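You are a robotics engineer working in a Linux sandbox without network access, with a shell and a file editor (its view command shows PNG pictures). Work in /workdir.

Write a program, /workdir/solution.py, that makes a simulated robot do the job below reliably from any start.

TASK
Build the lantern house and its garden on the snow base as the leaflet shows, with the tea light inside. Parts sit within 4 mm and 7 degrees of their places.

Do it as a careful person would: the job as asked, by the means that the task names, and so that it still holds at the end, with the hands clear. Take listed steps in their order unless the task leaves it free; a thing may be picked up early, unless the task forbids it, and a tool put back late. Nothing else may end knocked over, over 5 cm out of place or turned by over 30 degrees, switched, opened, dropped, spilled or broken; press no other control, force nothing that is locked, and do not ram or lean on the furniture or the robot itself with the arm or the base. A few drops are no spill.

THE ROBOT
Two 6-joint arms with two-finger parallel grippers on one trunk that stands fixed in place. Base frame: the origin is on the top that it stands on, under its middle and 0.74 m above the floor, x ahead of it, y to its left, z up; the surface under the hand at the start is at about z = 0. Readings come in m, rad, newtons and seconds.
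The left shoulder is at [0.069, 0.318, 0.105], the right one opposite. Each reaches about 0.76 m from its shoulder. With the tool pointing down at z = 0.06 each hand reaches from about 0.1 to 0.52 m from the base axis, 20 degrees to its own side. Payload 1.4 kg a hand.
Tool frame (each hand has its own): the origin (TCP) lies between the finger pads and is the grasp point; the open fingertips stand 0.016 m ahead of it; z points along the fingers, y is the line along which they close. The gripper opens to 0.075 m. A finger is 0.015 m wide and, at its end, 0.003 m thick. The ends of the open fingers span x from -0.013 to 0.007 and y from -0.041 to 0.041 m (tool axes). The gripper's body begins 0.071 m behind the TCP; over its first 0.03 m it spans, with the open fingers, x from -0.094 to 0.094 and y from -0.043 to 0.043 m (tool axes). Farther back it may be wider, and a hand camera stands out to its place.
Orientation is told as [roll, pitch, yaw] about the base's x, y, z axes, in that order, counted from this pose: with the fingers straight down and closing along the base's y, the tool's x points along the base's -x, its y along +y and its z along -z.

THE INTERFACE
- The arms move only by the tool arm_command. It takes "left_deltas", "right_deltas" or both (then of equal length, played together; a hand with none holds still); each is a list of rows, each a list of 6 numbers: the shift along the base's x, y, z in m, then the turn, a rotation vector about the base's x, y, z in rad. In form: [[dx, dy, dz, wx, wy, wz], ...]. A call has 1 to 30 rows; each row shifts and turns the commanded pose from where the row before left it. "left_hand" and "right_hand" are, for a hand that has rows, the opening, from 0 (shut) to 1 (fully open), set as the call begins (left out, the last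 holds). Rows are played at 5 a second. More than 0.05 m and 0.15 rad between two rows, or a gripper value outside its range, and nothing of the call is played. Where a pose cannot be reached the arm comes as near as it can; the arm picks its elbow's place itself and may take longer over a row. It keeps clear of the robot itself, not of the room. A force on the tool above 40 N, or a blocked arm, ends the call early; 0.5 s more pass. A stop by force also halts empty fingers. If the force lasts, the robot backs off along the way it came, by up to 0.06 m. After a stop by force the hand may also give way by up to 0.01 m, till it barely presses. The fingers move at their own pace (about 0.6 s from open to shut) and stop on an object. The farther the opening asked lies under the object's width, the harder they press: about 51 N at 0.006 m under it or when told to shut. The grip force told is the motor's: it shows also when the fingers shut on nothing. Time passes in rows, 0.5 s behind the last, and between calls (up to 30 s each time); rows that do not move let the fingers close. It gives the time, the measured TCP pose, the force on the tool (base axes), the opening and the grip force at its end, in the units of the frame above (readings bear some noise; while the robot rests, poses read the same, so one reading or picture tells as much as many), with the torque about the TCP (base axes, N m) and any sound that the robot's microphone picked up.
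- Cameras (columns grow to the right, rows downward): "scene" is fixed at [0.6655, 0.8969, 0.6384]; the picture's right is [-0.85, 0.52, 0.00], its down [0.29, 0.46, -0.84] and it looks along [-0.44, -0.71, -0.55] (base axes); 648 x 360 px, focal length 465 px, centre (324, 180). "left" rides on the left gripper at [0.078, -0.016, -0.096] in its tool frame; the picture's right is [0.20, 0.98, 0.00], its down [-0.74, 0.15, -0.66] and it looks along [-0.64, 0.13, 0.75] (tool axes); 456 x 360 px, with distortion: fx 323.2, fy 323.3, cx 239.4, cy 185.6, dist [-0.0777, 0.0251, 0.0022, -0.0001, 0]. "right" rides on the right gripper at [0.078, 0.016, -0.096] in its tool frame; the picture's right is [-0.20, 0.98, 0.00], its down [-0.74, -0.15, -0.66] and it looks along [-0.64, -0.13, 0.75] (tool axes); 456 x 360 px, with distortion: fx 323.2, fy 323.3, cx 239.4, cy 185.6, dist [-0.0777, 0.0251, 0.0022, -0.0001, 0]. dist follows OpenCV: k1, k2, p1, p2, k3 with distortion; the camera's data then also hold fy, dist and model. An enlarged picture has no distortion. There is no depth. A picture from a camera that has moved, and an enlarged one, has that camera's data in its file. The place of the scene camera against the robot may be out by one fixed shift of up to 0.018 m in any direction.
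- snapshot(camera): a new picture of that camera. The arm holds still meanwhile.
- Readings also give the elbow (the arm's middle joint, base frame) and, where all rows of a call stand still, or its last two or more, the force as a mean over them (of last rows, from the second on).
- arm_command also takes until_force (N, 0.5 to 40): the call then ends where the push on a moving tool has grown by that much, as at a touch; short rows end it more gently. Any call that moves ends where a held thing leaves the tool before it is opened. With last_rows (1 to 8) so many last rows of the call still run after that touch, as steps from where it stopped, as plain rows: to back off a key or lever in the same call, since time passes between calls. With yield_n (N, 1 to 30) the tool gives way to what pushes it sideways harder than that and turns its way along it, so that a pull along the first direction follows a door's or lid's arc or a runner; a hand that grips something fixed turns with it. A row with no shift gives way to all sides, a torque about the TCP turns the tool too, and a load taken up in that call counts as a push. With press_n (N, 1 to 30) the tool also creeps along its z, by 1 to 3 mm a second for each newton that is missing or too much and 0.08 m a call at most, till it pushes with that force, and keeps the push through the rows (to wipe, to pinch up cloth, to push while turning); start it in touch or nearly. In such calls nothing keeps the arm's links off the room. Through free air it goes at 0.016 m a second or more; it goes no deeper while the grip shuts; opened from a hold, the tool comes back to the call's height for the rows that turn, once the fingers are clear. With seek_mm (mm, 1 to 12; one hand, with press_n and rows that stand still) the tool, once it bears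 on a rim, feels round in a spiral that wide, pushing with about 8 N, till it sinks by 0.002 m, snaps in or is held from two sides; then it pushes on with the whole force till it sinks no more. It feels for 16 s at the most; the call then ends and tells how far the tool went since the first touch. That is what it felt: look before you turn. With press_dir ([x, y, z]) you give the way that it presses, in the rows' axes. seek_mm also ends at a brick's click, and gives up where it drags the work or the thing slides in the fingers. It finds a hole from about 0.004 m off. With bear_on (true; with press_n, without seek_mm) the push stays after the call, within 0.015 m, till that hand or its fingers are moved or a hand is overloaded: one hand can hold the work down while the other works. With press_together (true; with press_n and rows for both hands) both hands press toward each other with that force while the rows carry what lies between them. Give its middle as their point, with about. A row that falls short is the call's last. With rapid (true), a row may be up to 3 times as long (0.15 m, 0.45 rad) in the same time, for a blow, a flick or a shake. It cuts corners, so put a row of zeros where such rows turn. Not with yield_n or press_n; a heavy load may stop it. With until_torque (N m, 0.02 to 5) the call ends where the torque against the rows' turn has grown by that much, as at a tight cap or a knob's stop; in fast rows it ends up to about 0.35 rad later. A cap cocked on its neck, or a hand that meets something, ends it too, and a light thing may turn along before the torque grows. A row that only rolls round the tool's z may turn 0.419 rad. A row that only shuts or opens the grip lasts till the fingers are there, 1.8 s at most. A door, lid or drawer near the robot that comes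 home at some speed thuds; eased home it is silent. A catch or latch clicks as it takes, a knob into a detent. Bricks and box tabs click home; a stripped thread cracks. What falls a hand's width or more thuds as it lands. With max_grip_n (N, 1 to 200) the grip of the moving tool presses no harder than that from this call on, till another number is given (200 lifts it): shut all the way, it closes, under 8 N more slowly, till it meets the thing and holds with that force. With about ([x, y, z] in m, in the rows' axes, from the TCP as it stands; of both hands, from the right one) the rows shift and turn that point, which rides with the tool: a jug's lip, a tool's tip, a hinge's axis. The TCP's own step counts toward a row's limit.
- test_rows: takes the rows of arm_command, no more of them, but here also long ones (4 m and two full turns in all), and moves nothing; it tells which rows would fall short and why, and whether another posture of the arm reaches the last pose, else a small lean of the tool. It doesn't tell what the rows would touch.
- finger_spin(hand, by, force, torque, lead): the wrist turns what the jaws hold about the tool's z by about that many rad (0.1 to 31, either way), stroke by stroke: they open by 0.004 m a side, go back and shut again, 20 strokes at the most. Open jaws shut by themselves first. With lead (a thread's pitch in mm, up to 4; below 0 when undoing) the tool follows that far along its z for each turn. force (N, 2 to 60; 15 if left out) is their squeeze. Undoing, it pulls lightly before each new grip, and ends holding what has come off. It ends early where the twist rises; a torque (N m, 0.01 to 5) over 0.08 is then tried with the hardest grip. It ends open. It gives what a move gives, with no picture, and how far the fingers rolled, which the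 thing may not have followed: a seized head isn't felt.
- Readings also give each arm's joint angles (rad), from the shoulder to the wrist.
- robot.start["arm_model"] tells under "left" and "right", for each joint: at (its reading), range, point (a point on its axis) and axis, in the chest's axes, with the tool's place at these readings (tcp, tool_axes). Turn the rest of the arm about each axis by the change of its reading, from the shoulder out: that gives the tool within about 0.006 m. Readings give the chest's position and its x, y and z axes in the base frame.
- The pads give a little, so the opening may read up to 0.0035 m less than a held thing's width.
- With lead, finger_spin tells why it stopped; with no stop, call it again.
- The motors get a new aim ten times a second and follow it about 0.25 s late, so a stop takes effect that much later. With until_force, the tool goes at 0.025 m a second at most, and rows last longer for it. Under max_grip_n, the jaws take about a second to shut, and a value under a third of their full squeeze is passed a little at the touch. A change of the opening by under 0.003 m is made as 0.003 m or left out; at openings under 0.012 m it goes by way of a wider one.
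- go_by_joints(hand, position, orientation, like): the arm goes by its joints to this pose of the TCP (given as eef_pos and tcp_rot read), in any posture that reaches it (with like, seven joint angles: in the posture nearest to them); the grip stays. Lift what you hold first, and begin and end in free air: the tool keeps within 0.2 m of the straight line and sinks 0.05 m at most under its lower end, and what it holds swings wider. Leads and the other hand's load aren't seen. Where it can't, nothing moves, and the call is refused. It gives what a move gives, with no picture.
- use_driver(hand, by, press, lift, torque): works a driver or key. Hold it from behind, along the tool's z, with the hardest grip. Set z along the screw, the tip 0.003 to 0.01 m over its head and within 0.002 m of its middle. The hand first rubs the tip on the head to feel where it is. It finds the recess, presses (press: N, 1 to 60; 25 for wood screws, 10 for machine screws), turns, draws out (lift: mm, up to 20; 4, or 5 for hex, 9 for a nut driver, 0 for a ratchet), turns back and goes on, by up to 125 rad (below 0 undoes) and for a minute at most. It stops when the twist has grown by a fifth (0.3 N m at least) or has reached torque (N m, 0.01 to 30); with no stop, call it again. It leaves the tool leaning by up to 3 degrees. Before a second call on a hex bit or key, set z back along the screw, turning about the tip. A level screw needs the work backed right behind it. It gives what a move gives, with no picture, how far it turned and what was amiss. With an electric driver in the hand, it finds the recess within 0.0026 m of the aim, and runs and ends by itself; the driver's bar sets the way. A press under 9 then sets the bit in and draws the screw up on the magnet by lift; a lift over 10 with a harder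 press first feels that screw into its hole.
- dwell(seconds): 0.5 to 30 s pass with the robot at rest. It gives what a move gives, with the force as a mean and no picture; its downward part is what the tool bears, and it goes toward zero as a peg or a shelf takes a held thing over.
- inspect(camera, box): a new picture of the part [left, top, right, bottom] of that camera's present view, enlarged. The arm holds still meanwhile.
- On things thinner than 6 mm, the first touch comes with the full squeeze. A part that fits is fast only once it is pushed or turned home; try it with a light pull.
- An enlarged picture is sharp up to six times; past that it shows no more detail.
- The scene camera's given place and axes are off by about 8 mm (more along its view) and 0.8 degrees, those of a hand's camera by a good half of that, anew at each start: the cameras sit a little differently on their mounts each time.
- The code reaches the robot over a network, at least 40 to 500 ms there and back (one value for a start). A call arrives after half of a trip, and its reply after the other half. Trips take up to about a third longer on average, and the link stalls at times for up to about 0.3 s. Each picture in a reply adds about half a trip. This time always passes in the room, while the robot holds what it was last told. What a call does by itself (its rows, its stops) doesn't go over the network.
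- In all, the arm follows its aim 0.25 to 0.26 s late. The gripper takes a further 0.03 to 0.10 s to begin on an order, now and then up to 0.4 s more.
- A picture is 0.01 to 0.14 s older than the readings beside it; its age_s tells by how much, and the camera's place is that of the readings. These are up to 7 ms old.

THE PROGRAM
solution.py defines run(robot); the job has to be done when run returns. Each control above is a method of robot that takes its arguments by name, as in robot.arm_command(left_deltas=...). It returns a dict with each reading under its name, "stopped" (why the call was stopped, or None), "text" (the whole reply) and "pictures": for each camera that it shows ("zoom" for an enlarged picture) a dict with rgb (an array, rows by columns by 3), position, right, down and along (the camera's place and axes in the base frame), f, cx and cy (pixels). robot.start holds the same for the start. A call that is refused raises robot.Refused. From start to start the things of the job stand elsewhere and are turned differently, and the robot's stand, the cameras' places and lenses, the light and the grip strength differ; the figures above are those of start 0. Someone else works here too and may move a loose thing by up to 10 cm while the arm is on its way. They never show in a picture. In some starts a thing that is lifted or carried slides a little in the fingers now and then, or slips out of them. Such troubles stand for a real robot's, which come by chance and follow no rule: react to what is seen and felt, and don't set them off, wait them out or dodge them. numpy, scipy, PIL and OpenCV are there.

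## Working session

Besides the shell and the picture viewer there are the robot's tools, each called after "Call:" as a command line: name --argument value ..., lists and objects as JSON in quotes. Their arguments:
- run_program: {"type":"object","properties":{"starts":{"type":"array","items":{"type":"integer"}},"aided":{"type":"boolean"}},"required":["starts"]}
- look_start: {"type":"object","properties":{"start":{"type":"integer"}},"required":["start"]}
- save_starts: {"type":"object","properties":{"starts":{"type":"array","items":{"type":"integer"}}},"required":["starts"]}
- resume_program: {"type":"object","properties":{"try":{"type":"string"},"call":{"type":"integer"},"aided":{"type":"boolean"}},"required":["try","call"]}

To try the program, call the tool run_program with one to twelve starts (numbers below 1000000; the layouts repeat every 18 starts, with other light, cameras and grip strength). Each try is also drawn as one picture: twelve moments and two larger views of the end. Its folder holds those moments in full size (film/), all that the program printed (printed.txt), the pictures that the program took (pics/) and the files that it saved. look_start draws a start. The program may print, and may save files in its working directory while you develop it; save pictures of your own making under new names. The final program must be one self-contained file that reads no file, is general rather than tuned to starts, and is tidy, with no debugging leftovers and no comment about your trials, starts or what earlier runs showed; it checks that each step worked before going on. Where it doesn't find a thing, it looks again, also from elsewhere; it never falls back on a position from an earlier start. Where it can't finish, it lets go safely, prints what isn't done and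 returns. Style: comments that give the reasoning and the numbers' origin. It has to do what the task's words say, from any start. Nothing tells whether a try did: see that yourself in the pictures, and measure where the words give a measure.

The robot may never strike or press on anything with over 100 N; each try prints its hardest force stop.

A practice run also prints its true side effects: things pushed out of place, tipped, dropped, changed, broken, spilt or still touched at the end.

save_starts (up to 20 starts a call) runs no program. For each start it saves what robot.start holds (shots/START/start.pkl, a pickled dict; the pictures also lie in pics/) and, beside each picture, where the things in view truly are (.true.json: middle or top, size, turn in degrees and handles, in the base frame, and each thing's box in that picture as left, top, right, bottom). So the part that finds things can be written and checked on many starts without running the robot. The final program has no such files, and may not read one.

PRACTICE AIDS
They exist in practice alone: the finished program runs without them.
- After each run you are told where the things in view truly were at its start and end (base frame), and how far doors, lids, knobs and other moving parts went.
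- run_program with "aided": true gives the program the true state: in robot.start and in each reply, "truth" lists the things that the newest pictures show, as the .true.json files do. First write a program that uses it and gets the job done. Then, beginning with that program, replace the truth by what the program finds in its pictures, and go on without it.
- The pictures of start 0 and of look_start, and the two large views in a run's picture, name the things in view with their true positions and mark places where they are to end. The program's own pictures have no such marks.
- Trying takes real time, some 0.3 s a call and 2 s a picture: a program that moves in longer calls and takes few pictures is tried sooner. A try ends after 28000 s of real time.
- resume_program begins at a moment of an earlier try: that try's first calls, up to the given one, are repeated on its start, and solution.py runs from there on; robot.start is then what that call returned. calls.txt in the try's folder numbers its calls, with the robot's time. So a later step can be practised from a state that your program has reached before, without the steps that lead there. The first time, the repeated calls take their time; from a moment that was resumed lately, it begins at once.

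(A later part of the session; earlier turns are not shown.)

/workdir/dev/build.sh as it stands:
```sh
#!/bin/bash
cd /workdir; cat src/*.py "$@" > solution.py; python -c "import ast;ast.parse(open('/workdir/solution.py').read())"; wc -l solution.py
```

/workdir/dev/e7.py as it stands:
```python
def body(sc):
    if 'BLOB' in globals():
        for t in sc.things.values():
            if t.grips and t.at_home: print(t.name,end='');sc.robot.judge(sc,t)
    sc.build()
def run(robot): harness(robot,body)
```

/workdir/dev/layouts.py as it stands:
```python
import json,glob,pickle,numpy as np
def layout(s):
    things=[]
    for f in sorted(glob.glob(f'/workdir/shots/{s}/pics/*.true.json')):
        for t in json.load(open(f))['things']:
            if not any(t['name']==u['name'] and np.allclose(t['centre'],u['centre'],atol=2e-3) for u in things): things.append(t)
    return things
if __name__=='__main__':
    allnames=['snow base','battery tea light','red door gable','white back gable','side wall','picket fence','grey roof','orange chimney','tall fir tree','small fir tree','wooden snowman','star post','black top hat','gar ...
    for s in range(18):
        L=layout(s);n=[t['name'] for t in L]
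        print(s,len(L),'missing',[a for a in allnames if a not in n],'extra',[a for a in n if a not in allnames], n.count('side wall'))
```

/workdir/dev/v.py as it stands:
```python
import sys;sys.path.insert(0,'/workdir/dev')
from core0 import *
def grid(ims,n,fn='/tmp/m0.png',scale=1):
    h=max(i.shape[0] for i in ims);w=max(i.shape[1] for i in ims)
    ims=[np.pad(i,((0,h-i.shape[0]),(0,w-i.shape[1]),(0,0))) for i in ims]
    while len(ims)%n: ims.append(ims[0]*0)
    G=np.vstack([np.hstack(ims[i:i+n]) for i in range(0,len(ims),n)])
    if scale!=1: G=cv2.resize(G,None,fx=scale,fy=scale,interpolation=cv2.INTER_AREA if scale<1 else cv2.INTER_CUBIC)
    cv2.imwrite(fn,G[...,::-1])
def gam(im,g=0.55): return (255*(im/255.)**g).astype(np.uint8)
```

```bash
cd /workdir; cat dev/common.py dev/blob.py dev/lg.py dev/sh.py dev/tr.py dev/w.py dev/ed.py
```

```text
import pickle, time, traceback
np.set_printoptions(precision=4,suppress=True,linewidth=170,legacy='1.25')
NAMES={'snow base':'base','battery tea light':'tea light','red door gable':'red gable','white back gable':'white gable','picket fence':'fence','grey roof':'roof','orange chimney':'chimney','tall fir tree':'tall tree','small fir tree':'small tree','wooden snowman':'snowman','star post':'star','black top hat':'hat','garden block':'garden block','wall block':'rack','lantern house leaflet':'leaflet','side wall':'wall'}
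def pack(s): return (s.rgb.astype(np.uint8),s.lens.focal,s.lens.centre,s.lens.distortion,s.pose,s.blind.astype(np.uint8),s.arm.hand,s.q,s.gap,s.reading,getattr(s,'fits',[]))
class Spy:
    def __init__(s,robot): s.r=robot;s.start=robot.start;s.Refused=robot.Refused;s.truth={};s.n=0;s.log=[];s.seen={};s.done={};s.current=None;s.damaged=None;s.note(robot.start)
    def note(s,r):
        for x in r.get('truth',[]):
            k=NAMES.get(x['name'],x['name'])
            s.truth[k]=[y for y in r['truth'] if y['name']==x['name']]
        sc=s.__dict__.get('sc')
        if sc is None: return
        for x in r.get('truth',[]):
            k=NAMES.get(x['name'],x['name']);c=np.array(x['centre']);held=[a.load.name for a in sc.arms if a.load]
            if k=='wall':
                if not s.done.get('right wall'): continue
                k=min(('left wall','right wall'),key=lambda n:norm(place_of(sc.things[n].home.pose)-c))
            if k in held or k not in sc.things or (k==s.current and k not in s.seen): s.seen.pop(k,None);continue
            if k in s.seen and (norm(c-s.seen[k][0])>0.0025 or abs(x['tilt']-s.seen[k][1])>3):
                print('  WATCH',s.n+1,k,s.seen[k],'->',c,x['tilt'],x['yaw'])
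                if s.done.get(k) and norm(c-s.done[k])>0.008: s.damaged=k
                s.seen[k]=(c,x['tilt'])
            s.seen.setdefault(k,(c,x['tilt']))
    def brief(s): return [l for l in s.last['text'].splitlines() if not l.startswith(('left','right','time','chest'))]
    def judge(s,sc,thing):
        try:
            b=s.truth['base'][0];B=standing(*b['centre'][:2],0,b['yaw']*DEG);G=B@inv(sc.base.pose)@thing.home.pose
            g=apply(G,(thing.body.middle*[0,0,1])[None])[0]
            x=min(s.truth['wall' if 'wall' in thing.name else thing.name],key=lambda x:norm(x['centre']-g))
            s.done[thing.name]=list(x['centre']);s.seen[thing.name]=(np.array(x['centre']),x['tilt'])
            print('  TRUE',((x['centre']-g)@B[:3,:3]/MM).round(),'foot',x['foot_top_z'][0],'tilt',x['tilt'],'yaw',round(wrap(x['yaw']*DEG-yaw_of(G))/DEG),'base',b['centre'][:2],b['yaw'])
        except KeyError: pass
    def __getattr__(s,k):
        def f(**kw):
            r=getattr(s.r,k)(**kw);s.note(r);s.last=r;s.n+=1
            s.log.append((k,kw,{a:b for a,b in r.items() if a!='pictures'}))
            if k=='arm_command' and 'seek_mm' not in kw and (r['stopped'] or 'reach' in r['text']):print('  !',s.n,r['stopped'],[l[:200] for l in r['text'].splitlines() if 'reach' in l])
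            if s.damaged and not globals().get('GO_ON'): raise RuntimeError('damaged '+s.damaged)
            return r
        return f
import base64,zlib
def state_of(sc):
    name=lambda h:None if h is None else getattr(h,'name',None) or h.hand
    arms=[{k:(v.__dict__ if k=='lens' else name(v) if k=='load' else v) for k,v in a.__dict__.items() if k!='robot'} for a in sc.arms]
    things={k:(name(t.host),t.on_host) for k,t in sc.things.items()};targets={k:([t.home]+t.spares).index(t.target) for k,t in sc.things.items() if t.target in [t.home]+t.spares[:4] and t.target and t.target.host}
    return copy.deepcopy(dict(arms=arms,things=things,targets=targets,parking=[sc.parking[a] for a in sc.arms],n=sc.robot.n,truth=sc.robot.truth,extra={k:v for k,v in sc.__dict__.items() if k in('notes',)}))
def restore(cls,robot,d):
    sc=cls.__new__(cls);sc.robot=robot;sc.things=kit();sc.base,sc.leaflet=sc.things['base'],sc.things['leaflet'];sc.shots,sc.sightings,sc.arms=[],[],[]
    for x in d['arms']:
        a=Arm.__new__(Arm);a.__dict__.update(x);a.robot=robot;a.lens=Lens.__new__(Lens);a.lens.__dict__.update(x['lens']);a.load=x['load'] and sc.things[x['load']];a.load_width=x.get('load_width',0.005);sc.arms.append(a)
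    by={**sc.things,**{a.hand:a for a in sc.arms},None:None}
    for k,(h,T) in d['things'].items(): sc.things[k].host,sc.things[k].on_host=by[h],T
    for k,t in sc.things.items(): t.target=([t.home]+t.spares)[d.get('targets',{}).get(k,0)]
    sc.parking=dict(zip(sc.arms,d['parking']));robot.n=d['n'];robot.truth=d['truth'];sc.__dict__.update(d['extra'])
    return sc
MARKS={}
def mark(sc,label):
    MARKS[label]=state_of(sc);sc.robot.current=label if label in sc.things else sc.robot.current;print('# mark',label,sc.robot.n)
def unblob(b): return pickle.loads(zlib.decompress(base64.b64decode(b)))
def harness(robot,body):
    robot=Spy(robot);t=time.process_time()
    if 'BLOB' in globals(): sc=restore(Job,robot,unblob(BLOB))
    else: sc=Job(robot);sc.robot=robot
    n0=robot.n;robot.sc=sc
    try: body(sc)
    except Trouble as e: print('TROUBLE',e)
    except Exception: print(traceback.format_exc()[-700:])
    print('cpu',round(time.process_time()-t),'calls',robot.n,'pics',len(sc.shots))
    pickle.dump(([pack(s) for s in sc.shots],[('none',{},{})]*n0+robot.log,{k:t.pose for k,t in sc.things.items() if t.found},[(a.errors,a.nominal_mount) for a in sc.arms]),open('out.pkl','wb'))
    pickle.dump(MARKS,open('marks.pkl','wb'))
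# blob.py run label -> /tmp/blob.py ; prints the call number
import sys,pickle,zlib,base64
d=pickle.load(open(f'/workdir/runs/{sys.argv[1]}/marks.pkl','rb'))[sys.argv[2]]
open('/tmp/blob.py','w').write('BLOB=%r\n'%base64.b64encode(zlib.compress(pickle.dumps(d))).decode());print('call',d['n'])
from lib import *
d=sys.argv[1];a,b=int(sys.argv[2]),int(sys.argv[3])
shots,log,P,E=pickle.load(open(f'/workdir/runs/{d}/out.pkl','rb'))
for i,(k,kw,r) in enumerate(log[a-1:b],a):
    if k!='arm_command': print(i,k);continue
    h=[x for x in HANDS if x+'_deltas' in kw][0];D=np.array(kw[h+'_deltas'])
    print(i,h[0],len(D),(D[:,:3].sum(0)/MM).round(1),{x:y for x,y in kw.items() if 'deltas' not in x},'->',(np.array(r[h+'_eef_pos'])/MM).round(1),r[h+'_wrist_force'],round(r[h+'_finger_gap']/MM,1))
from lib import *
# show shots with their fits: sh.py run idx...
d=sys.argv[1];shots,log,P,E=pickle.load(open(f'/workdir/runs/{d}/out.pkl','rb'));K=kit();ims=[]
calls=[i for i,x in enumerate(log,1) if x[0]=='snapshot']
for c in sys.argv[2:]:
    x=shots[calls.index(int(c))];p=repic(x);im=gam(p.rgb,0.75).copy()
    for n,T,s in x[10]: overlay(p,K[n].body,T,s=1,im=im,col=(255,0,255) if n!='base' else (0,0,255))
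    cv2.putText(im,c,(4,16),0,0.5,(255,255,0),1);ims.append(im)
grid(ims,3)
from lib import *
d=sys.argv[1]
shots,log,P,E=pickle.load(open(f'/workdir/runs/{d}/out.pkl','rb'))
last={}
for i,(k,kw,r) in enumerate(log,1):
    for t in r.get('truth',[]):
        n=NAMES.get(t['name'],t['name'])
        if n not in sys.argv[2:]:continue
        v=(t['centre'],t['yaw'],t['tilt'])
        if v not in last.setdefault(n,[]): print(i,k,n,v);last[n].append(v)
from lib import *
# w.py run x y z : crops of all shots that show this point
d=sys.argv[1];shots,log,P,E=pickle.load(open(f'/workdir/runs/{d}/out.pkl','rb'));pt=np.array([list(map(float,sys.argv[2:5]))]);ims=[]
for i,x in enumerate(shots):
    p=repic(x);px=p.pixels(pt)
    if p.shows(px)[0] and apply(inv(p.pose),pt)[0,2]>0:
        u,v=px[0].astype(int);im=np.pad(gam(p.rgb,0.75),((60,60),(60,60),(0,0)))[v:v+120,u:u+120];im=cv2.resize(im,None,fx=2,fy=2,interpolation=cv2.INTER_CUBIC)
        cv2.putText(im,f'{i} {x[6][0]} {norm(pt[0]-p.pose[:3,3]):.2f}',(4,16),0,0.5,(255,255,0),1);ims.append(im)
print(len(shots),len(ims));grid(ims,6)
def sub(fn,a,b):
    fn='/workdir/src/'+fn;s=open(fn).read();assert s.count(a)==1,(fn,a,s.count(a));open(fn,'w').write(s.replace(a,b))
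def between(fn,a,b,new):
    fn='/workdir/src/'+fn;s=open(fn).read();assert s.count(a)==1,(fn,a,s.count(a));i=s.index(a);j=s.index(b,i+1) if b else len(s);open(fn,'w').write(s[:i]+new+s[j:])
```

```bash
cd /workdir; dev/build.sh dev/common.py dev/e7.py; cat dev/lib.py
```

```text
2021 solution.py
import sys,pickle,time,glob,os
for _f in sorted(glob.glob('/workdir/src/*.py')): exec(compile(open(_f).read(),_f,'exec'))
sys.path.insert(0,'/workdir/dev')
from v import grid,gam
from layouts import layout
np.set_printoptions(precision=4,suppress=True,linewidth=170)
cam_T=camera_pose
def overlay(pic,body,T,obs=(),s=2,g=0.7,im=None,col=(255,0,255)):
    if im is None: im=cv2.resize(gam(pic.rgb,g),None,fx=s,fy=s,interpolation=cv2.INTER_CUBIC)
    o=Outline(pic,body,T,obs,2);px,cr=o.pixels,o.creases
    for p,c in zip(px,cr): cv2.circle(im,tuple(np.round(((p+.5)*s-.5)*16).astype(int)),12,(0,255,255) if c else col,-1,cv2.LINE_AA,4)
    return im
NAMES={'snow base':'base','battery tea light':'tea light','red door gable':'red gable','white back gable':'white gable','picket fence':'fence','grey roof':'roof','orange chimney':'chimney','tall fir tree':'tall tree','small fir tree':'small tree','wooden snowman':'snowman','star post':'star','black top hat':'hat','garden block':'garden block','wall block':'rack','lantern house leaflet':'leaflet'}
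def true_poses(L):
    P={NAMES[t['name']]:standing(*t['centre'][:2],t['foot_top_z'][0],t['yaw']*DEG) for t in L if t['name'] in NAMES}
    if 'rack' not in P: P['rack']=P['white gable']@spot(0,-105,-6.5)
    for n,y in RACK_SLOTS.items():
        if n not in P: P[n]=P['rack']@spot(0,y,6.5)
    if 'leaflet' not in P: P['leaflet']=standing(0.645,P['base'][1,3],0,-np.pi/2)
    return P
def repic(x):
    rgb,f,c,d,T,bl=x[:6];p=Picture(dict(rgb=rgb,f=f[0],fy=f[1],cx=c[0],cy=c[1],dist=d),pose(rot(rotvec(T[:3,:3])),T[:3,3]));p.blind=bl.astype(np.float32);return p
```

Call:
run_program --starts '[22,20,21,25]' --aided true

```text
start 22: the program ran to its end; ended at 622 s after 131 calls; force stops 0; side effects: none; picture: runs/029_start22/film.png
truly, at the start (base frame, m): snow base middle [0.305, -0.064, 0.01], turned -88.0 degrees; battery tea light middle [0.478, 0.017, 0.019], turned -135.0 degrees; red door gable middle [0.335, 0.221, 0.066], turned -64.0 degrees; white back gable middle [0.384, 0.245, 0.066], turned -64.0 degrees; side wall middle [0.237, 0.172, 0.043], turned -64.0 degrees; side wall middle [0.286, 0.196, 0.043], turned -64.0 degrees; picket fence middle [0.187, 0.147, 0.029], turned -64.0 degrees; grey roof middle [0.475, -0.115, 0.04], turned 95.0 degrees; orange chimney middle [0.371, -0.433, 0.021], turned 167.0 degrees; tall fir tree middle [0.443, -0.446, 0.055], turned -104.0 degrees; small fir tree middle [0.157, -0.072, 0.038], turned -39.0 degrees; wooden snowman middle [0.563, -0.322, 0.038], turned 106.0 degrees; star post middle [0.39, -0.31, 0.063], turned -90.0 degrees; black top hat middle [0.154, -0.4, 0.009], turned 152.0 degrees; wall block middle [0.29, 0.198, 0.008], turned -64.0 degrees; garden block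 middle [0.39, -0.275, 0.008], turned -90.0 degrees
truly, at the end (base frame, m): snow base middle [0.305, -0.064, 0.01], turned -88.0 degrees; battery tea light middle [0.478, 0.017, 0.019], turned -135.0 degrees; red door gable middle [0.335, 0.221, 0.066], turned -64.0 degrees; white back gable middle [0.384, 0.245, 0.066], turned -64.0 degrees; side wall middle [0.237, 0.172, 0.043], turned -64.0 degrees; side wall middle [0.286, 0.196, 0.043], turned -64.0 degrees; picket fence middle [0.187, 0.147, 0.029], turned -64.0 degrees; grey roof middle [0.475, -0.115, 0.04], turned 95.0 degrees; orange chimney middle [0.371, -0.433, 0.021], turned 167.0 degrees; tall fir tree middle [0.443, -0.446, 0.055], turned -104.0 degrees; small fir tree middle [0.157, -0.072, 0.038], turned -39.0 degrees; wooden snowman middle [0.563, -0.322, 0.038], turned 106.0 degrees; star post middle [0.39, -0.31, 0.063], turned -90.0 degrees; black top hat middle [0.154, -0.4, 0.009], turned 152.0 degrees; garden block middle [0.39, -0.275, 0.008], turned -90.0 degrees
find rack 0.16 0.18 [ 0.003 -0.001  0.001]
find garden block 0.29 0.26 [ 0.    -0.001  0.001]
find roof 0.26 0.34 [ 0.002  0.002 -0.   ]
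find tall tree 0.31 0.34 [-0.    -0.005 -0.001]
find small tree 0.28 0.31 [-0.002  0.002 -0.   ]
find tea light 0.35 0.42 [ 0.002 -0.003 -0.002]
find snowman 0.04 0.04 [ 0.045 -0.033  0.007]
find chimney 0.2 0.28 [-0.001 -0.004 -0.005]
find snowman 0.02 0.03 [0.004 0.019 0.035]
find snowman 0.03 0.0 [ 0.063 -0.018  0.001]
find snowman 0.03 0.03 [0.062 0.    0.002]
find snowman 0.03 0.03 [0.038 0.017 0.006]
find snowman 0.03 0.03 [0.01  0.031 0.001]
find hat 0.24 0.44 [0.004 0.011 0.006]
find snowman 0.03 0.03 [-0.003 -0.001  0.005]
find snowman 0.03 0.04 [-0.004 -0.022  0.006]
find snowman 0.03 0.04 [-0.014  0.058  0.004]
find snowman 0.03 0.03 [ 0.014  0.057 -0.028]
find snowman 0.03 0.03 [ 0.048 -0.054  0.003]
find snowman 0.03 0.05 [0.037 0.002 0.003]
find snowman 0.03 0.03 [-0.044  0.041  0.   ]
find snowman 0.03 0.04 [-0.036 -0.05   0.002]
find snowman 0.03 0.03 [0.031 0.025 0.003]
find snowman 0.03 0.03 [0.019 0.021 0.003]
TROUBLE the snowman is nowhere to be seen
cpu 268 calls 131 pics 53

start 20: the program ran to its end; ended at 237 s after 58 calls; force stops 0; side effects: none; picture: runs/029_start20/film.png
truly, at the start (base frame, m): snow base middle [0.316, 0.303, 0.01], turned -41.0 degrees; battery tea light middle [0.136, 0.25, 0.019], turned 159.0 degrees; red door gable middle [0.508, 0.407, 0.066], turned -124.0 degrees; white back gable middle [0.553, 0.377, 0.066], turned -124.0 degrees; side wall middle [0.416, 0.469, 0.043], turned -124.0 degrees; side wall middle [0.462, 0.438, 0.043], turned -124.0 degrees; picket fence middle [0.371, 0.499, 0.029], turned -124.0 degrees; grey roof middle [0.431, 0.12, 0.04], turned -135.0 degrees; orange chimney middle [0.174, 0.202, 0.021], turned 3.0 degrees; tall fir tree middle [0.287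, 0.078, 0.055], turned -62.0 degrees; small fir tree middle [-0.039, 0.102, 0.038], turned -55.0 degrees; wooden snowman middle [0.22, 0.16, 0.038], turned 156.0 degrees; star post middle [0.198, -0.031, 0.063], turned -134.0 degrees; black top hat middle [0.083, -0.051, 0.009], turned -85.0 degrees; garden block middle [0.223, -0.006, 0.008], turned -134.0 degrees; lantern house leaflet middle [0.55, -0.005, 0.133], turned -136.0 degrees
truly, at the end (base frame, m): snow base middle [0.316, 0.303, 0.01], turned -41.0 degrees; battery tea light middle [0.136, 0.25, 0.019], turned 159.0 degrees; red door gable middle [0.508, 0.407, 0.066], turned -124.0 degrees; white back gable middle [0.553, 0.377, 0.066], turned -124.0 degrees; side wall middle [0.416, 0.469, 0.043], turned -124.0 degrees; side wall middle [0.462, 0.438, 0.043], turned -124.0 degrees; picket fence middle [0.371, 0.499, 0.029], turned -124.0 degrees; grey roof middle [0.431, 0.12, 0.04], turned -135.0 degrees; orange chimney middle [0.174, 0.202, 0.021], turned 3.0 degrees; tall fir tree middle [0.287, 0.078, 0.055], turned -62.0 degrees; small fir tree middle [-0.039, 0.102, 0.038], turned -55.0 degrees; wooden snowman middle [0.22, 0.16, 0.038], turned 156.0 degrees; star post middle [0.198, -0.031, 0.063], turned -134.0 degrees; black top hat middle [0.083, -0.051, 0.009], turned -85.0 degrees; garden block middle [0.223, -0.006, 0.008], turned -134.0 degrees
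find rack 0.13 0.13 [ 0.001  0.001 -0.   ]
find garden block 0.24 0.3 [-0.003 -0.001  0.003]
find roof 0.3 0.31 [-0.001 -0.002  0.   ]
find tall tree 0.21 0.29 [-0.001  0.001 -0.002]
find small tree 0.14 0.35 [ 0.019 -0.065 -0.02 ]
find tea light 0.35 0.22 [-0.004  0.002 -0.001]
find snowman 0.15 0.16 [-0.002  0.001  0.001]
find chimney 0.19 0.22 [-0.003  0.001  0.001]
find hat 0.18 0.38 [-0.001  0.004 -0.002]
# mark tea light 58
  plan left 4.2 0 10 
there is no view of the tea light; trying again
  plan left 4.2 0 10 
there is no view of the tea light; trying again
  plan left 4.2 0 10 
there is no view of the tea light; trying again
  plan left 4.2 0 10 
there is no view of the tea light; trying again
  plan left 4.2 0 10 
there is no view of the tea light; trying again
  plan left 4.2 0 10 
there is no view of the tea light; trying again
  plan left 4.2 0 10 
there is no view of the tea light; trying again
  plan left 4.2 0 10 
there is no view of the tea light; trying again
  plan left 4.2 0 10 
there is no view of the tea light; trying again
TROUBLE the tea light is not in its place
cpu 90 calls 58 pics 23

start 21: the program ran to its end; ended at 2584 s after 928 calls; force stops 0; side effects: lh post is still touched; picture: runs/029_start21/film.png
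truly, at the start (base frame, m): snow base middle [0.3, 0.04, 0.01], turned -90.0 degrees; battery tea light middle [0.181, -0.19, 0.019], turned -163.0 degrees; red door gable middle [0.403, 0.297, 0.066], turned -74.0 degrees; white back gable middle [0.456, 0.312, 0.066], turned -74.0 degrees; side wall middle [0.297, 0.267, 0.043], turned -74.0 degrees; side wall middle [0.35, 0.282, 0.043], turned -74.0 degrees; picket fence middle [0.244, 0.252, 0.029], turned -74.0 degrees; grey roof middle [0.46, 0.059, 0.04], turned -95.0 degrees; orange chimney middle [0.156, -0.06, 0.021], turned -12.0 degrees; tall fir tree middle [0.387, -0.341, 0.055], turned 118.0 degrees; small fir tree middle [0.126, -0.01, 0.038], turned 64.0 degrees; star post middle [0.4, -0.201, 0.063], turned -89.0 degrees; black top hat middle [0.419, -0.278, 0.009], turned 1.0 degrees; wall block middle [0.355, 0.284, 0.008], turned -74.0 degrees; garden block middle [0.399, -0.166, 0.008], turned -89.0 degrees; lantern house leaflet middle [0.641, 0.112, 0.133], turned -91.0 degrees
truly, at the end (base frame, m): snow base middle [0.3, 0.04, 0.01], turned -90.0 degrees; side wall middle [0.315, 0.003, 0.047], turned 0.0 degrees; picket fence middle [0.245, 0.253, 0.029], turned -74.0 degrees; grey roof middle [0.313, 0.045, 0.113], turned -90.0 degrees; orange chimney middle [0.313, 0.045, 0.162], turned 46.0 degrees; tall fir tree middle [0.345, 0.138, 0.065], turned 36.0 degrees; small fir tree middle [0.35, -0.055, 0.048], turned -3.0 degrees; wooden snowman middle [0.621, -0.156, 0.038], turned 52.0 degrees; star post middle [0.282, 0.14, 0.107], turned -89.0 degrees; black top hat middle [0.419, -0.278, 0.009], turned 1.0 degrees; wall block middle [0.356, 0.284, 0.008], turned -74.0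 degrees; garden block middle [0.4, -0.166, 0.008], turned -89.0 degrees; lantern house leaflet middle [0.641, 0.112, 0.133], turned -91.0 degrees
0. 0. 0.]
   track star  0.81 38 [ 0.  0. -0.] [0. 0. 0.]
   dab [-0.8  1.1 -2.8] [-0.4  1.7 -3.1] [1.  2.2 4.3]
   dab [-0.3 -0.6 -2.8] [-0.2 -0.7 -3.3] [ 0.  -1.1  1.4]
   dab [-2.1  0.9 -2.8] [-1.6  0.8 -3.3] [ 1.1 -0.1  2.1]
   dab [-1.3 -1.7 -2.9] [-1.1 -0.8 -3.3] [-0.9 -0.5  0.6]
   dab [-3.2  1.  -2.9] [-3.7  0.7 -3.4] [ 0.4 -0.6  0.9]
   dab [-1.2 -2.8 -2.9] [-1.6 -3.1 -3.4] [-0.3 -0.5  2.5]
   track base  0.0 0 [0. 0. 0.] [0. 0. 0.]
   track star  0.76 29 [-0. -0. -0.] [0. 0. 0.]
   dab [ 0.2  0.7 -2.9] [-0.6  1.5 -3.3] [0.2 2.  1.9]
   dab [-1.3 -1.7 -2.9] [-1.1 -2.4 -3.2] [-0.4 -1.4  0.4]
   dab [ 0.6  0.5 -2.9] [ 0.   0.6 -3.2] [-0.8 -0.5  1. ]
   dab [-2.1  2.  -2.9] [-1.6  2.7 -3.3] [-0.7 -1.2 -0.9]
   dab [-2.8  0.9 -2.9] [-2.   1.5 -3.3] [1.3 1.1 2.7]
   dab [ 1.   1.2 -2.9] [ 0.8  1.4 -3.3] [-0.7 -1.5 -0.7]
the star does not go into its place; trying again
   track base WIDE 0.69 18 [-4.  -9.4 -0.4] [-0.  0.  0.]
   track star  0.83 78 [ 0.2  0.  -0.2] [-0.   0.1  0. ]
# mark over star 894
   track base WIDE 0.54 7 [  0.2 -10.4  -0.3] [-0.  -0.  -0.1]
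   track star  0.78 61 [-0.  0. -0.] [ 0.  0. -0.]
   dab [-0.  0. -0.] [ 0.1 -0.2 -3.1] [ 0.4 -1.4 -0.4]
     on [-0.2  0.2 -3.1] [0.8 0.3 2.9]
   dab [-1.8  0.3 -2.6] [-1.7  0.9 -3.1] [0.8 0.8 2.2]
   dab [-2.1 -0.2 -2.7] [-0.8 -1.1 -3.1] [-1.1 -2.1  0.2]
   dab [-2.3 -0.1 -2.8] [-2.6  0.3 -3.1] [0.4 0.  2.5]
   dab [-1.3  0.3 -2.7] [-1.2 -1.1 -3.1] [0.2 0.4 2. ]
   dab [-1.2  0.5 -2.8] [-0.5 -0.1 -3.2] [-0.6 -0.3  0.6]
   track base  0.0 0 [0.  0.1 0. ] [ 0. -0.  0.]
   track star  0.81 39 [ 0.  0. -0.] [ 0.  0. -0.]
   dab [-2.7 -0.4 -2.8] [-1.  -0.7 -2.9] [ 0.  -0.8  0.5]
   dab [-3.  -0.4 -2.8] [-3.2 -0.6 -3.2] [-0.3 -1.6 -0.5]
   dab [-1.7  1.  -2.7] [-2.7 -0.  -3.1] [0.8 0.4 1.8]
   dab [-1.4  1.2 -2.7] [-1.3  0.9 -3.2] [-0.3 -1.5 -1.1]
   dab [-2.6  1.5 -2.7] [-2.7  2.5 -3.3] [ 0.4 -0.1  0.8]
   dab [-3.  -1.6 -2.8] [-2.4 -2.2 -3.2] [-0.6 -1.2 -0.1]
   track base  0.0 0 [0. 0. 0.] [0. 0. 0.]
   track star  0.69 22 [-0.  0. -0.] [0. 0. 0.]
   dab [ 2.7 -0.2 -2.7] [2.6 0.7 1.4] [1.1 0.6 2.3]
   dab [-4.5  0.8 -2.7] [-5.9  2.   1.1] [-0.8 -0.3  0.6]
   dab [-4.5  0.8 -2.7] [-5.  -0.9  1. ] [-2.9 -6.  -1.2]
   dab [-4.5  0.8 -2.7] [-3.6  1.   1. ] [0.4 1.1 3.3]
   dab [-0.7  1.2 -2.7] [-0.3  0.6  1. ] [-0.6  0.1  2.5]
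   dab [ 2.7 -0.2 -2.7] [ 2.  -0.2  1.2] [ 0.1 -0.1  2.2]
the star does not go into its place; trying again
TROUBLE the star is not in its place
cpu 316 calls 928 pics 197

start 25: the program ran to its end; ended at 268 s after 67 calls; force stops 0; side effects: lh light broken; picture: runs/029_start25/film.png
truly, at the start (base frame, m): snow base middle [0.299, -0.158, 0.01], turned -92.0 degrees; battery tea light middle [0.159, -0.383, 0.019], turned -102.0 degrees; red door gable middle [0.284, 0.118, 0.066], turned -77.0 degrees; white back gable middle [0.338, 0.131, 0.066], turned -77.0 degrees; side wall middle [0.177, 0.093, 0.043], turned -77.0 degrees; side wall middle [0.23, 0.106, 0.043], turned -77.0 degrees; picket fence middle [0.123, 0.08, 0.029], turned -77.0 degrees; grey roof middle [0.471, -0.179, 0.04], turned -95.0 degrees; orange chimney middle [0.132, -0.134, 0.021], turned -136.0 degrees; tall fir tree middle [0.34, -0.521, 0.055], turned -43.0 degrees; small fir tree middle [0.46, -0.297, 0.038], turned 120.0 degrees; wooden snowman middle [0.15, -0.275, 0.038], turned -144.0 degrees; star post middle [0.405, -0.43, 0.063], turned -90.0 degrees; black top hat middle [0.217, -0.343, 0.009], turned 11.0 degrees; garden block middle [0.405, -0.395, 0.008], turned -90.0 degrees; lantern house leaflet middle [0.645, -0.178, 0.133], turned -90.0 degrees
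truly, at the end (base frame, m): snow base middle [0.299, -0.158, 0.01], turned -92.0 degrees; battery tea light middle [0.158, -0.383, 0.019], turned -102.0 degrees; red door gable middle [0.284, 0.118, 0.066], turned -77.0 degrees; side wall middle [0.177, 0.093, 0.043], turned -77.0 degrees; side wall middle [0.23, 0.106, 0.043], turned -77.0 degrees; picket fence middle [0.123, 0.08, 0.029], turned -77.0 degrees; grey roof middle [0.471, -0.179, 0.04], turned -95.0 degrees; orange chimney middle [0.132, -0.134, 0.021], turned -136.0 degrees; tall fir tree middle [0.34, -0.521, 0.055], turned -43.0 degrees; small fir tree middle [0.46, -0.297, 0.038], turned 120.0 degrees; wooden snowman middle [0.15, -0.275, 0.038], turned -144.0 degrees; star post middle [0.405, -0.43, 0.063], turned -90.0 degrees; black top hat middle [0.217, -0.343, 0.009], turned 11.0 degrees; garden block middle [0.405, -0.395, 0.008], turned -90.0 degrees
find rack 0.17 0.21 [-0.002 -0.     0.001]
find garden block 0.28 0.32 [ 0.001 -0.005 -0.001]
find roof 0.32 0.41 [ 0.002 -0.002  0.   ]
find tall tree 0.31 0.34 [-0.002 -0.004 -0.002]
find small tree 0.26 0.32 [ 0.001 -0.001  0.   ]
find snowman 0.22 0.2 [-0.001 -0.002 -0.001]
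find chimney 0.15 0.27 [-0.001 -0.005 -0.003]
find tea light 0.37 0.48 [-0.002  0.002  0.   ]
find hat 0.35 0.46 [-0.002  0.001  0.   ]
# mark tea light 56
  plan right 2.6 0 0 
there is no view of the tea light; trying again
  plan right 2.6 0 0 
   track tea light  0.9 93 [-0.1  0.5  0.1] [-0.2  0.2 -0.2]
  plan right 2.6 0 0 
   track tea light  0.93 97 [ 0.6 -1.7  0. ] [-0.1  0.3 -0. ]
  grip [ 0.6 -0.5 -0.5  0.1  0.4 -0. ] gap 31.2 38.0
the fingers missed the tea light; trying again
  plan right 2.6 0 0 
there is no view of the tea light; trying again
  plan right 2.6 0 0 
there is no view of the tea light; trying again
  plan right 2.6 0 0 
there is no view of the tea light; trying again
  plan right 2.6 0 0 
there is no view of the tea light; trying again
  plan right 2.6 0 0 
there is no view of the tea light; trying again
  plan right 2.6 0 0 
there is no view of the tea light; trying again
  plan right 2.6 0 0 
there is no view of the tea light; trying again
TROUBLE the tea light is not in its place
cpu 98 calls 67 pics 25
```

```bash
cd /workdir; cd dev; python lg.py 029_start25 56 67; python - <<'E'
import pickle
shots,log,P,E=pickle.load(open('/workdir/runs/029_start25/out.pkl','rb'))
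for i in (63,64,65): 
    print(i+1, log[i][2]['text'][:900]); print()
E
grep -h "grip \[" /workdir/runs/0*/printed.txt | grep " 38.0" | sort | uniq | head -30; grep -n "max_grip" -r /workdir/dev/*.py /workdir/src | head
```

```text
56 snapshot
57 r 12 [  12.1 -104.5  -17.7] {} -> [ 219.3 -407.4  145.6] [0.7, 0.5, -0.4] 75.0
58 snapshot
59 r 1 [0. 0. 0.] {'right_hand': 0.6666666666666667} -> [ 220.4 -408.2  147. ] [-0.6, -0.2, -0.4] 49.9
60 r 17 [-66.3  14.8 -71.9] {} -> [ 155.7 -392.3   75.2] [-0.3, -0.1, 0.1] 49.9
61 snapshot
62 r 8 [  0.5  -1.8 -47.5] {} -> [ 155.8 -393.8   28.7] [0.1, -0.1, -0.1] 49.9
63 r 8 [-0.1  0.  -2.5] {} -> [ 153.8 -394.1   25.4] [0.2, 0.7, -0.8] 49.9
64 r 4 [0. 0. 0.] {'right_hand': 0.0} -> [ 154.  -394.1   25.5] [0.4, 1.1, -0.2] 31.2
65 r 2 [-0.4  0.5  0.5] {} -> [ 154.  -394.1   25.5] [0.1, 0.7, -0.4] 30.8
66 r 3 [0. 0. 0.] {'right_hand': 0.6666666666666667} -> [ 153.9 -394.1   25.3] [0.2, 0.1, -0.5] 49.7
67 r 8 [ 0.8  0.2 50. ] {} -> [ 155.  -393.9   73.8] [-0.3, -0.4, -1.1] 49.7
64 time: 262.6
left_eef_pos: [0.298, 0.2996, 0.7212]
left_tcp_rot: [-3.077, -0.881, 3.063]
left_wrist_force: [-0.5, 0.0, -0.3]
left_mean force: [0.3, -0.31, 0.21]
left_moment: [0.02, 0.02, 0.02]
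left_finger_gap: 0.075
left_finger_force: 0.1
left_joint angles: [-0.016, -0.253, 0.0, 0.778, 0.358, 1.564, 0.059]
left_elbow: [0.0139, 0.2991, 0.361]
right_eef_pos: [0.154, -0.3941, 0.0255]
right_tcp_rot: [-0.009, -0.044, -1.431]
right_wrist_force: [0.4, 1.1, -0.2]
right_mean force: [-0.01, 0.16, 0.09]
right_moment: [0.01, 0.03, 0.02]
right_finger_gap: 0.0312
right_finger_force: 53.8
right_joint angles: [-0.913, -0.37, 0.0, 2.52, 0.96, 1.6, 0.518]
right_elbow: [0.014, -0.24, 0.351]
right joints allow a turn about the tool's z of: [1.047, -0.349]
chest position: [-0.0, 0.0, 0.1051]
chest axes: [[1.0, 0.0, 0.0], [0.0, 1.0, 0.0], [0.0, 0.0, 1.0]]

65 time: 263.7
left_eef_pos: [0.298, 0.2996, 0.7212]
left_tcp_rot: [-3.077, -0.881, 3.063]
left_wrist_force: [-0.3, 0.4, -0.5]
left_moment: [0.01, -0.02, -0.01]
left_finger_gap: 0.075
left_finger_force: 0.0
left_joint angles: [-0.016, -0.253, 0.0, 0.778, 0.358, 1.564, 0.059]
left_elbow: [0.0139, 0.2991, 0.361]
right_eef_pos: [0.154, -0.3941, 0.0255]
right_tcp_rot: [-0.009, -0.044, -1.431]
right_wrist_force: [0.1, 0.7, -0.4]
right_moment: [0.01, 0.01, -0.04]
right_finger_gap: 0.0308
right_finger_force: 53.9
right_joint angles: [-0.913, -0.37, 0.0, 2.52, 0.96, 1.6, 0.518]
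right_elbow: [0.014, -0.24, 0.351]
right joints allow a turn about the tool's z of: [1.047, -0.349]
chest position: [-0.0, 0.0, 0.1051]
chest axes: [[1.0, 0.0, 0.0], [0.0, 1.0, 0.0], [0.0, 0.0, 1.0]]

66 time: 265.2
left_eef_pos: [0.298, 0.2996, 0.7212]
left_tcp_rot: [-3.077, -0.881, 3.063]
left_wrist_force: [0.0, 0.0, -0.2]
left_mean force: [0.21, -0.28, 0.14]
left_moment: [0.03, -0.01, -0.02]
left_finger_gap: 0.075
left_finger_force: 0.1
left_joint angles: [-0.016, -0.253, 0.0, 0.778, 0.358, 1.564, 0.059]
left_elbow: [0.0139, 0.2991, 0.361]
right_eef_pos: [0.1539, -0.3941, 0.0253]
right_tcp_rot: [-0.011, -0.042, -1.431]
right_wrist_force: [0.2, 0.1, -0.5]
right_mean force: [-0.12, 0.45, -0.1]
right_moment: [0.05, 0.0, -0.01]
right_finger_gap: 0.0497
right_finger_force: 0.2
right_joint angles: [-0.913, -0.37, 0.0, 2.52, 0.96, 1.6, 0.517]
right_elbow: [0.014, -0.24, 0.351]
right joints allow a turn about the tool's z of: [0.873, -0.349]
chest position: [-0.0, 0.0, 0.1051]
chest axes: [[1.0, 0.0, 0.0], [0.0, 1.0, 0.0], [0.0, 0.0, 1.0]]

  grip [ 0.6 -0.5 -0.5  0.1  0.4 -0. ] gap 31.2 38.0
  grip [-0.   0.1  0.4 -0.3  0.1 -0.1] gap 36.3 38.0
  grip [-0.2 -0.4 -0.6  0.1  0.1  0.2] gap 35.1 38.0
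```

```bash
cd /workdir; cut -c1-150 runs/029_start21/printed.txt | grep -v "^   track\|^   dab\|^     on" | head -120
```

```text
find rack 0.21 0.19 [ 0.004 -0.    -0.002]
find garden block 0.29 0.28 [-0.001 -0.003 -0.003]
find roof 0.32 0.39 [ 0.002  0.001 -0.003]
find tall tree 0.29 0.32 [-0.002 -0.004 -0.004]
find small tree 0.24 0.32 [-0.006  0.002 -0.003]
find tea light 0.32 0.51 [-0.004  0.001 -0.002]
find snowman 0.19 0.2 [-0.003 -0.    -0.001]
find chimney 0.16 0.24 [-0.002  0.001 -0.002]
find hat 0.31 0.42 [-0.001 -0.006 -0.003]
# mark tea light 52
  plan right 3.2 0 0 
  plan right 3.2 0 0 
  grip [-0.2 -0.4 -0.6  0.1  0.1  0.2] gap 35.1 38.0
# mark over tea light 63
   home [ 1.4  0.9 -0.1] [0.2 0.4 0.3]
   sits True [ 3.   1.3 -3.8  0.5 -0.5 -0. ]
   sits True [ 0.6  1.4 -2.6  0.3 -1.1 -0. ]
  TRUE [1. 0. 0.] foot 0.013 tilt 0 yaw -128 base [0.3, 0.04] -90.0
# mark left wall 78
  plan right 5.6 0 -50 
  plan right 5.6 0 -50 
  grip [ 0.   0.1 -0.  -0.1  0.   0.1] gap 4.1 5.0
# mark over left wall 90
   home [ 1.6 -0.1 -0.3] [-0.3 -0.2  1.2]
   sits True [-0.3  0.   0.2 -0.1 -0.1 -0.1]
  TRUE [0. 0. 1.] foot 0.011 tilt 0 yaw -180 base [0.3, 0.04] -90.0
# mark right wall 102
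  plan right 13.0 0 -60 
no hold on the right wall; trying again
  plan left 6.0 0 -50 
  plan left 1.2 0 -5 
  grip [-0.1 -0.3  0.2  0.2  0.   0.2] gap 4.1 5.0
# mark over right wall 116
   home [1.  1.  0.3] [-0.6  0.9  0.9]
   sits True [ 0.6 -0.3  4.1 -0.4 -2.9 -0.3]
   sits True [-0.   0.2  3.4  0.1 -2.9  0.3]
  plan left 1.4 0 -15 
  plan left 1.4 0 -15 
  grip [ 0.5  0.2  0.5  0.1  0.1 -0. ] gap 4.1 5.0
# mark over right wall 144
the right wall does not go into its place; trying again
# mark over right wall 179
   home [-0.7  1.1  2. ] [-0.6  0.   2.8]
   sits True [-0.   0.1  0.1  0.3 -0.2 -0. ]
  TRUE [1. 0. 0.] foot 0.011 tilt 1 yaw 0 base [0.3, 0.04] -90.0
# mark red gable 190
  plan left 2.2 1 -5 
  plan left 2.3 1 -5 
  grip [-0.3 -0.1  0.6  0.1 -0.2 -0.1] gap 4.1 5.0
the left arm finds no free way; trying again
# mark over red gable 202
   home [-0.1  0.1  2.5] [0.  0.7 2.3]
   sits True [ 0.1 -0.1 -0.2 -0.   0.2 -0.1]
  TRUE [-0.  0. -0.] foot 0.011 tilt 0 yaw 0 base [0.3, 0.04] -90.0
# mark white gable 214
  plan left 3.2 1 -20 
  plan left 3.1 1 -20 
  plan left 2.9 1 -10 
  grip [ 0.2 -0.6 -1.   0.2  0.  -0. ] gap 4.1 5.0
# mark over white gable 231
   home [-1.1  1.3  1.3] [ 0.9 -1.   2.4]
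   sits True [-0.1  0.2 -0.3  0.1  0.   0.2]
  TRUE [-0. -0. -0.] foot 0.011 tilt 0 yaw 0 base [0.3, 0.04] -90.0
# mark roof 245
  plan left 3.1 0 -20 
  plan left 3.1 0 -30 
  grip [-0.2  0.1  0.3 -0.3  0.  -0.2] gap 17.4 18.0
the base is not where it was; trying again
the base is not where it was; trying again
# mark over roof 271
   sits True [ 0.9 -7.7 -0.9 -2.7  0.   0.4]
   sits True [ 7.2  2.7  5.7 10.1  0.1 -0.1]
  plan left 2.9 0 -30 
  plan left 2.9 0 -30 
  grip [ 0.6  0.5  0.9 -0.2  0.1 -0.3] gap 17.4 18.0
the base is not where it was; trying again
the base is not where it was; trying again
# mark over roof 303
   sits True [ 0.1  2.   2.  -0.8  0.6  1.6]
  plan left 2.9 0 -20 
  plan left 2.7 0 -15 
  grip [ 0.7 -0.3 -0.8 -0.3  0.1 -0.3] gap 17.4 18.0
# mark over roof 325
   sits True [-1.1 -0.2  0.2 -0.1 -0.3 -0.1]
  TRUE [-0. -1.  1.] foot 0.073 tilt 0 yaw -90 base [0.3, 0.04] -90.0
# mark chimney 336
  plan left 1.7 0 -30 
  plan left 1.7 0 -30 
  grip [-0.   0.4 -0.1 -0.2  0.  -0.4] gap 19.4 20.8
# mark over chimney 347
the base is not where it was; trying again
# mark over chimney 369
the base is not where it was; trying again
# mark over chimney 378
   home [-0.2 -0.4  1.1] [ 0.4 -0.3  3.2]
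   sits True [-0.1  0.6 -0.3 -0.5 -0.3  0. ]
  plan left 1.5 0 -25 
  plan left 1.4 0 -25 
  grip [ 0.8 -0.3  0.3 -0.2  0.2 -0.6] gap 19.7 20.8
the base is not where it was; trying again
# mark over chimney 411
   home [0.3 0.5 0.4] [0.1 0.3 4.1]
   sits True [-0.2  0.5  0.  -0.2 -0.3  0. ]
  TRUE [-1. -1.  2.] foot 0.141 tilt 0 yaw 46 base [0.3, 0.04] -90.0
# mark tall tree 423
  plan right 9.7 0 15 RELAY
  plan right 9.0 0 15 RELAY
  grip [ 0.1  0.7 -0.7 -0.1  0.1 -0.1] gap 42.6 44.0
the right arm finds no free way; trying again
# mark over tall tree 437
   home [-0.1  0.   0.5] [0.5 0.2 3.2]
   sits True [-0.2  0.4  0.5 -0.3 -0.1  0. ]
  plan right 13.4 1 35 
  plan right 10.2 0 15 RELAY
  grip [-0.  -0.6 -0.5 -0.1 -0.1 -0.2] gap 42.6 44.0
# mark over tall tree 459
   home [ 0.2 -0.1  0.1] [-0.4 -1.5  1.9]
   sits True [ 0.1  0.   0.1 -0.  -0.   0. ]
  plan right 13.5 1 35 
  plan right 12.4 0 15 RELAY
```

```bash
cd /workdir; cut -c1-150 runs/029_start21/printed.txt | grep -v "^   track\|^   dab\|^     on" | sed -n 121,260p
```

```text
  grip [ 0.   0.5 -0.1 -0.2  0.  -0.2] gap 42.6 44.0
# mark over tall tree 481
   home [ 0.1 -0.1  0.1] [ 0.1 -0.3  1.8]
   sits True [ 0.1 -0.1  0.1  0.  -0.   0. ]
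  plan right 13.2 1 40 
  plan right 10.6 0 15 RELAY
  grip [-0.4 -0.1 -0.2 -0.1  0.1 -0.3] gap 42.6 44.0
# mark over tall tree 504
   home [ 0.2 -0.1  0.2] [ 0.2 -0.8  2.5]
   sits True [ 0.2 -0.   0.2 -0.1  0.1 -0. ]
  plan right 13.2 1 40 
  plan right 12.4 0 15 RELAY
  grip [-0.5 -0.  -0.4 -0.2  0.  -0.3] gap 42.6 44.0
# mark over tall tree 526
   home [ 0.3 -0.   0.1] [-0.4  0.4  1.6]
   sits True [0.  0.  0.2 0.  0.  0. ]
  plan right 13.2 1 40 
  plan right 13.4 1 40 
  grip [ 0.   0.2 -0.4 -0.3  0.1 -0.4] gap 32.8 35.0
# mark over tall tree 550
   home [-0.1  3.  -0.9] [-0.7 -0.5  0.2]
   sits True [ 0.3 -0.8 -0.7  0.3  0.5  0. ]
  TRUE [-0.  0.  0.] foot 0.01 tilt 0 yaw 126 base [0.3, 0.04] -90.0
# mark small tree 565
  plan right 1.4 0 10 
  plan right 1.4 0 10 
  grip [ 0.4 -0.5  0.4 -0.2  0.2 -0.5] gap 31.0 33.0
# mark over small tree 576
   home [ 0.1  0.4 -0.4] [-0.5  0.7  1.9]
   sits True [ 0.5 -0.1 -0.4 -0.2  0.3  0. ]
  TRUE [0. 0. 1.] foot 0.01 tilt 0 yaw 87 base [0.3, 0.04] -90.0
# mark star 588
  plan right 3.7 0 -25 
  plan right 3.5 0 -25 
  grip [-0.7  0.8  0.1 -0.4  0.  -0.3] gap 8.4 9.0
# mark over star 599
the star does not go into its place; trying again
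# mark over star 639
the star does not go into its place; trying again
# mark over star 676
the star does not go into its place; trying again
# mark over star 711
the star does not go into its place; trying again
# mark over star 748
the star does not go into its place; trying again
# mark over star 787
the star does not go into its place; trying again
# mark over star 824
   home [ 3.7 -1.4 -3.3] [1.3 2.7 1. ]
the star does not go into its place; trying again
# mark over star 858
the star does not go into its place; trying again
# mark over star 894
the star does not go into its place; trying again
TROUBLE the star is not in its place
cpu 316 calls 928 pics 197
```

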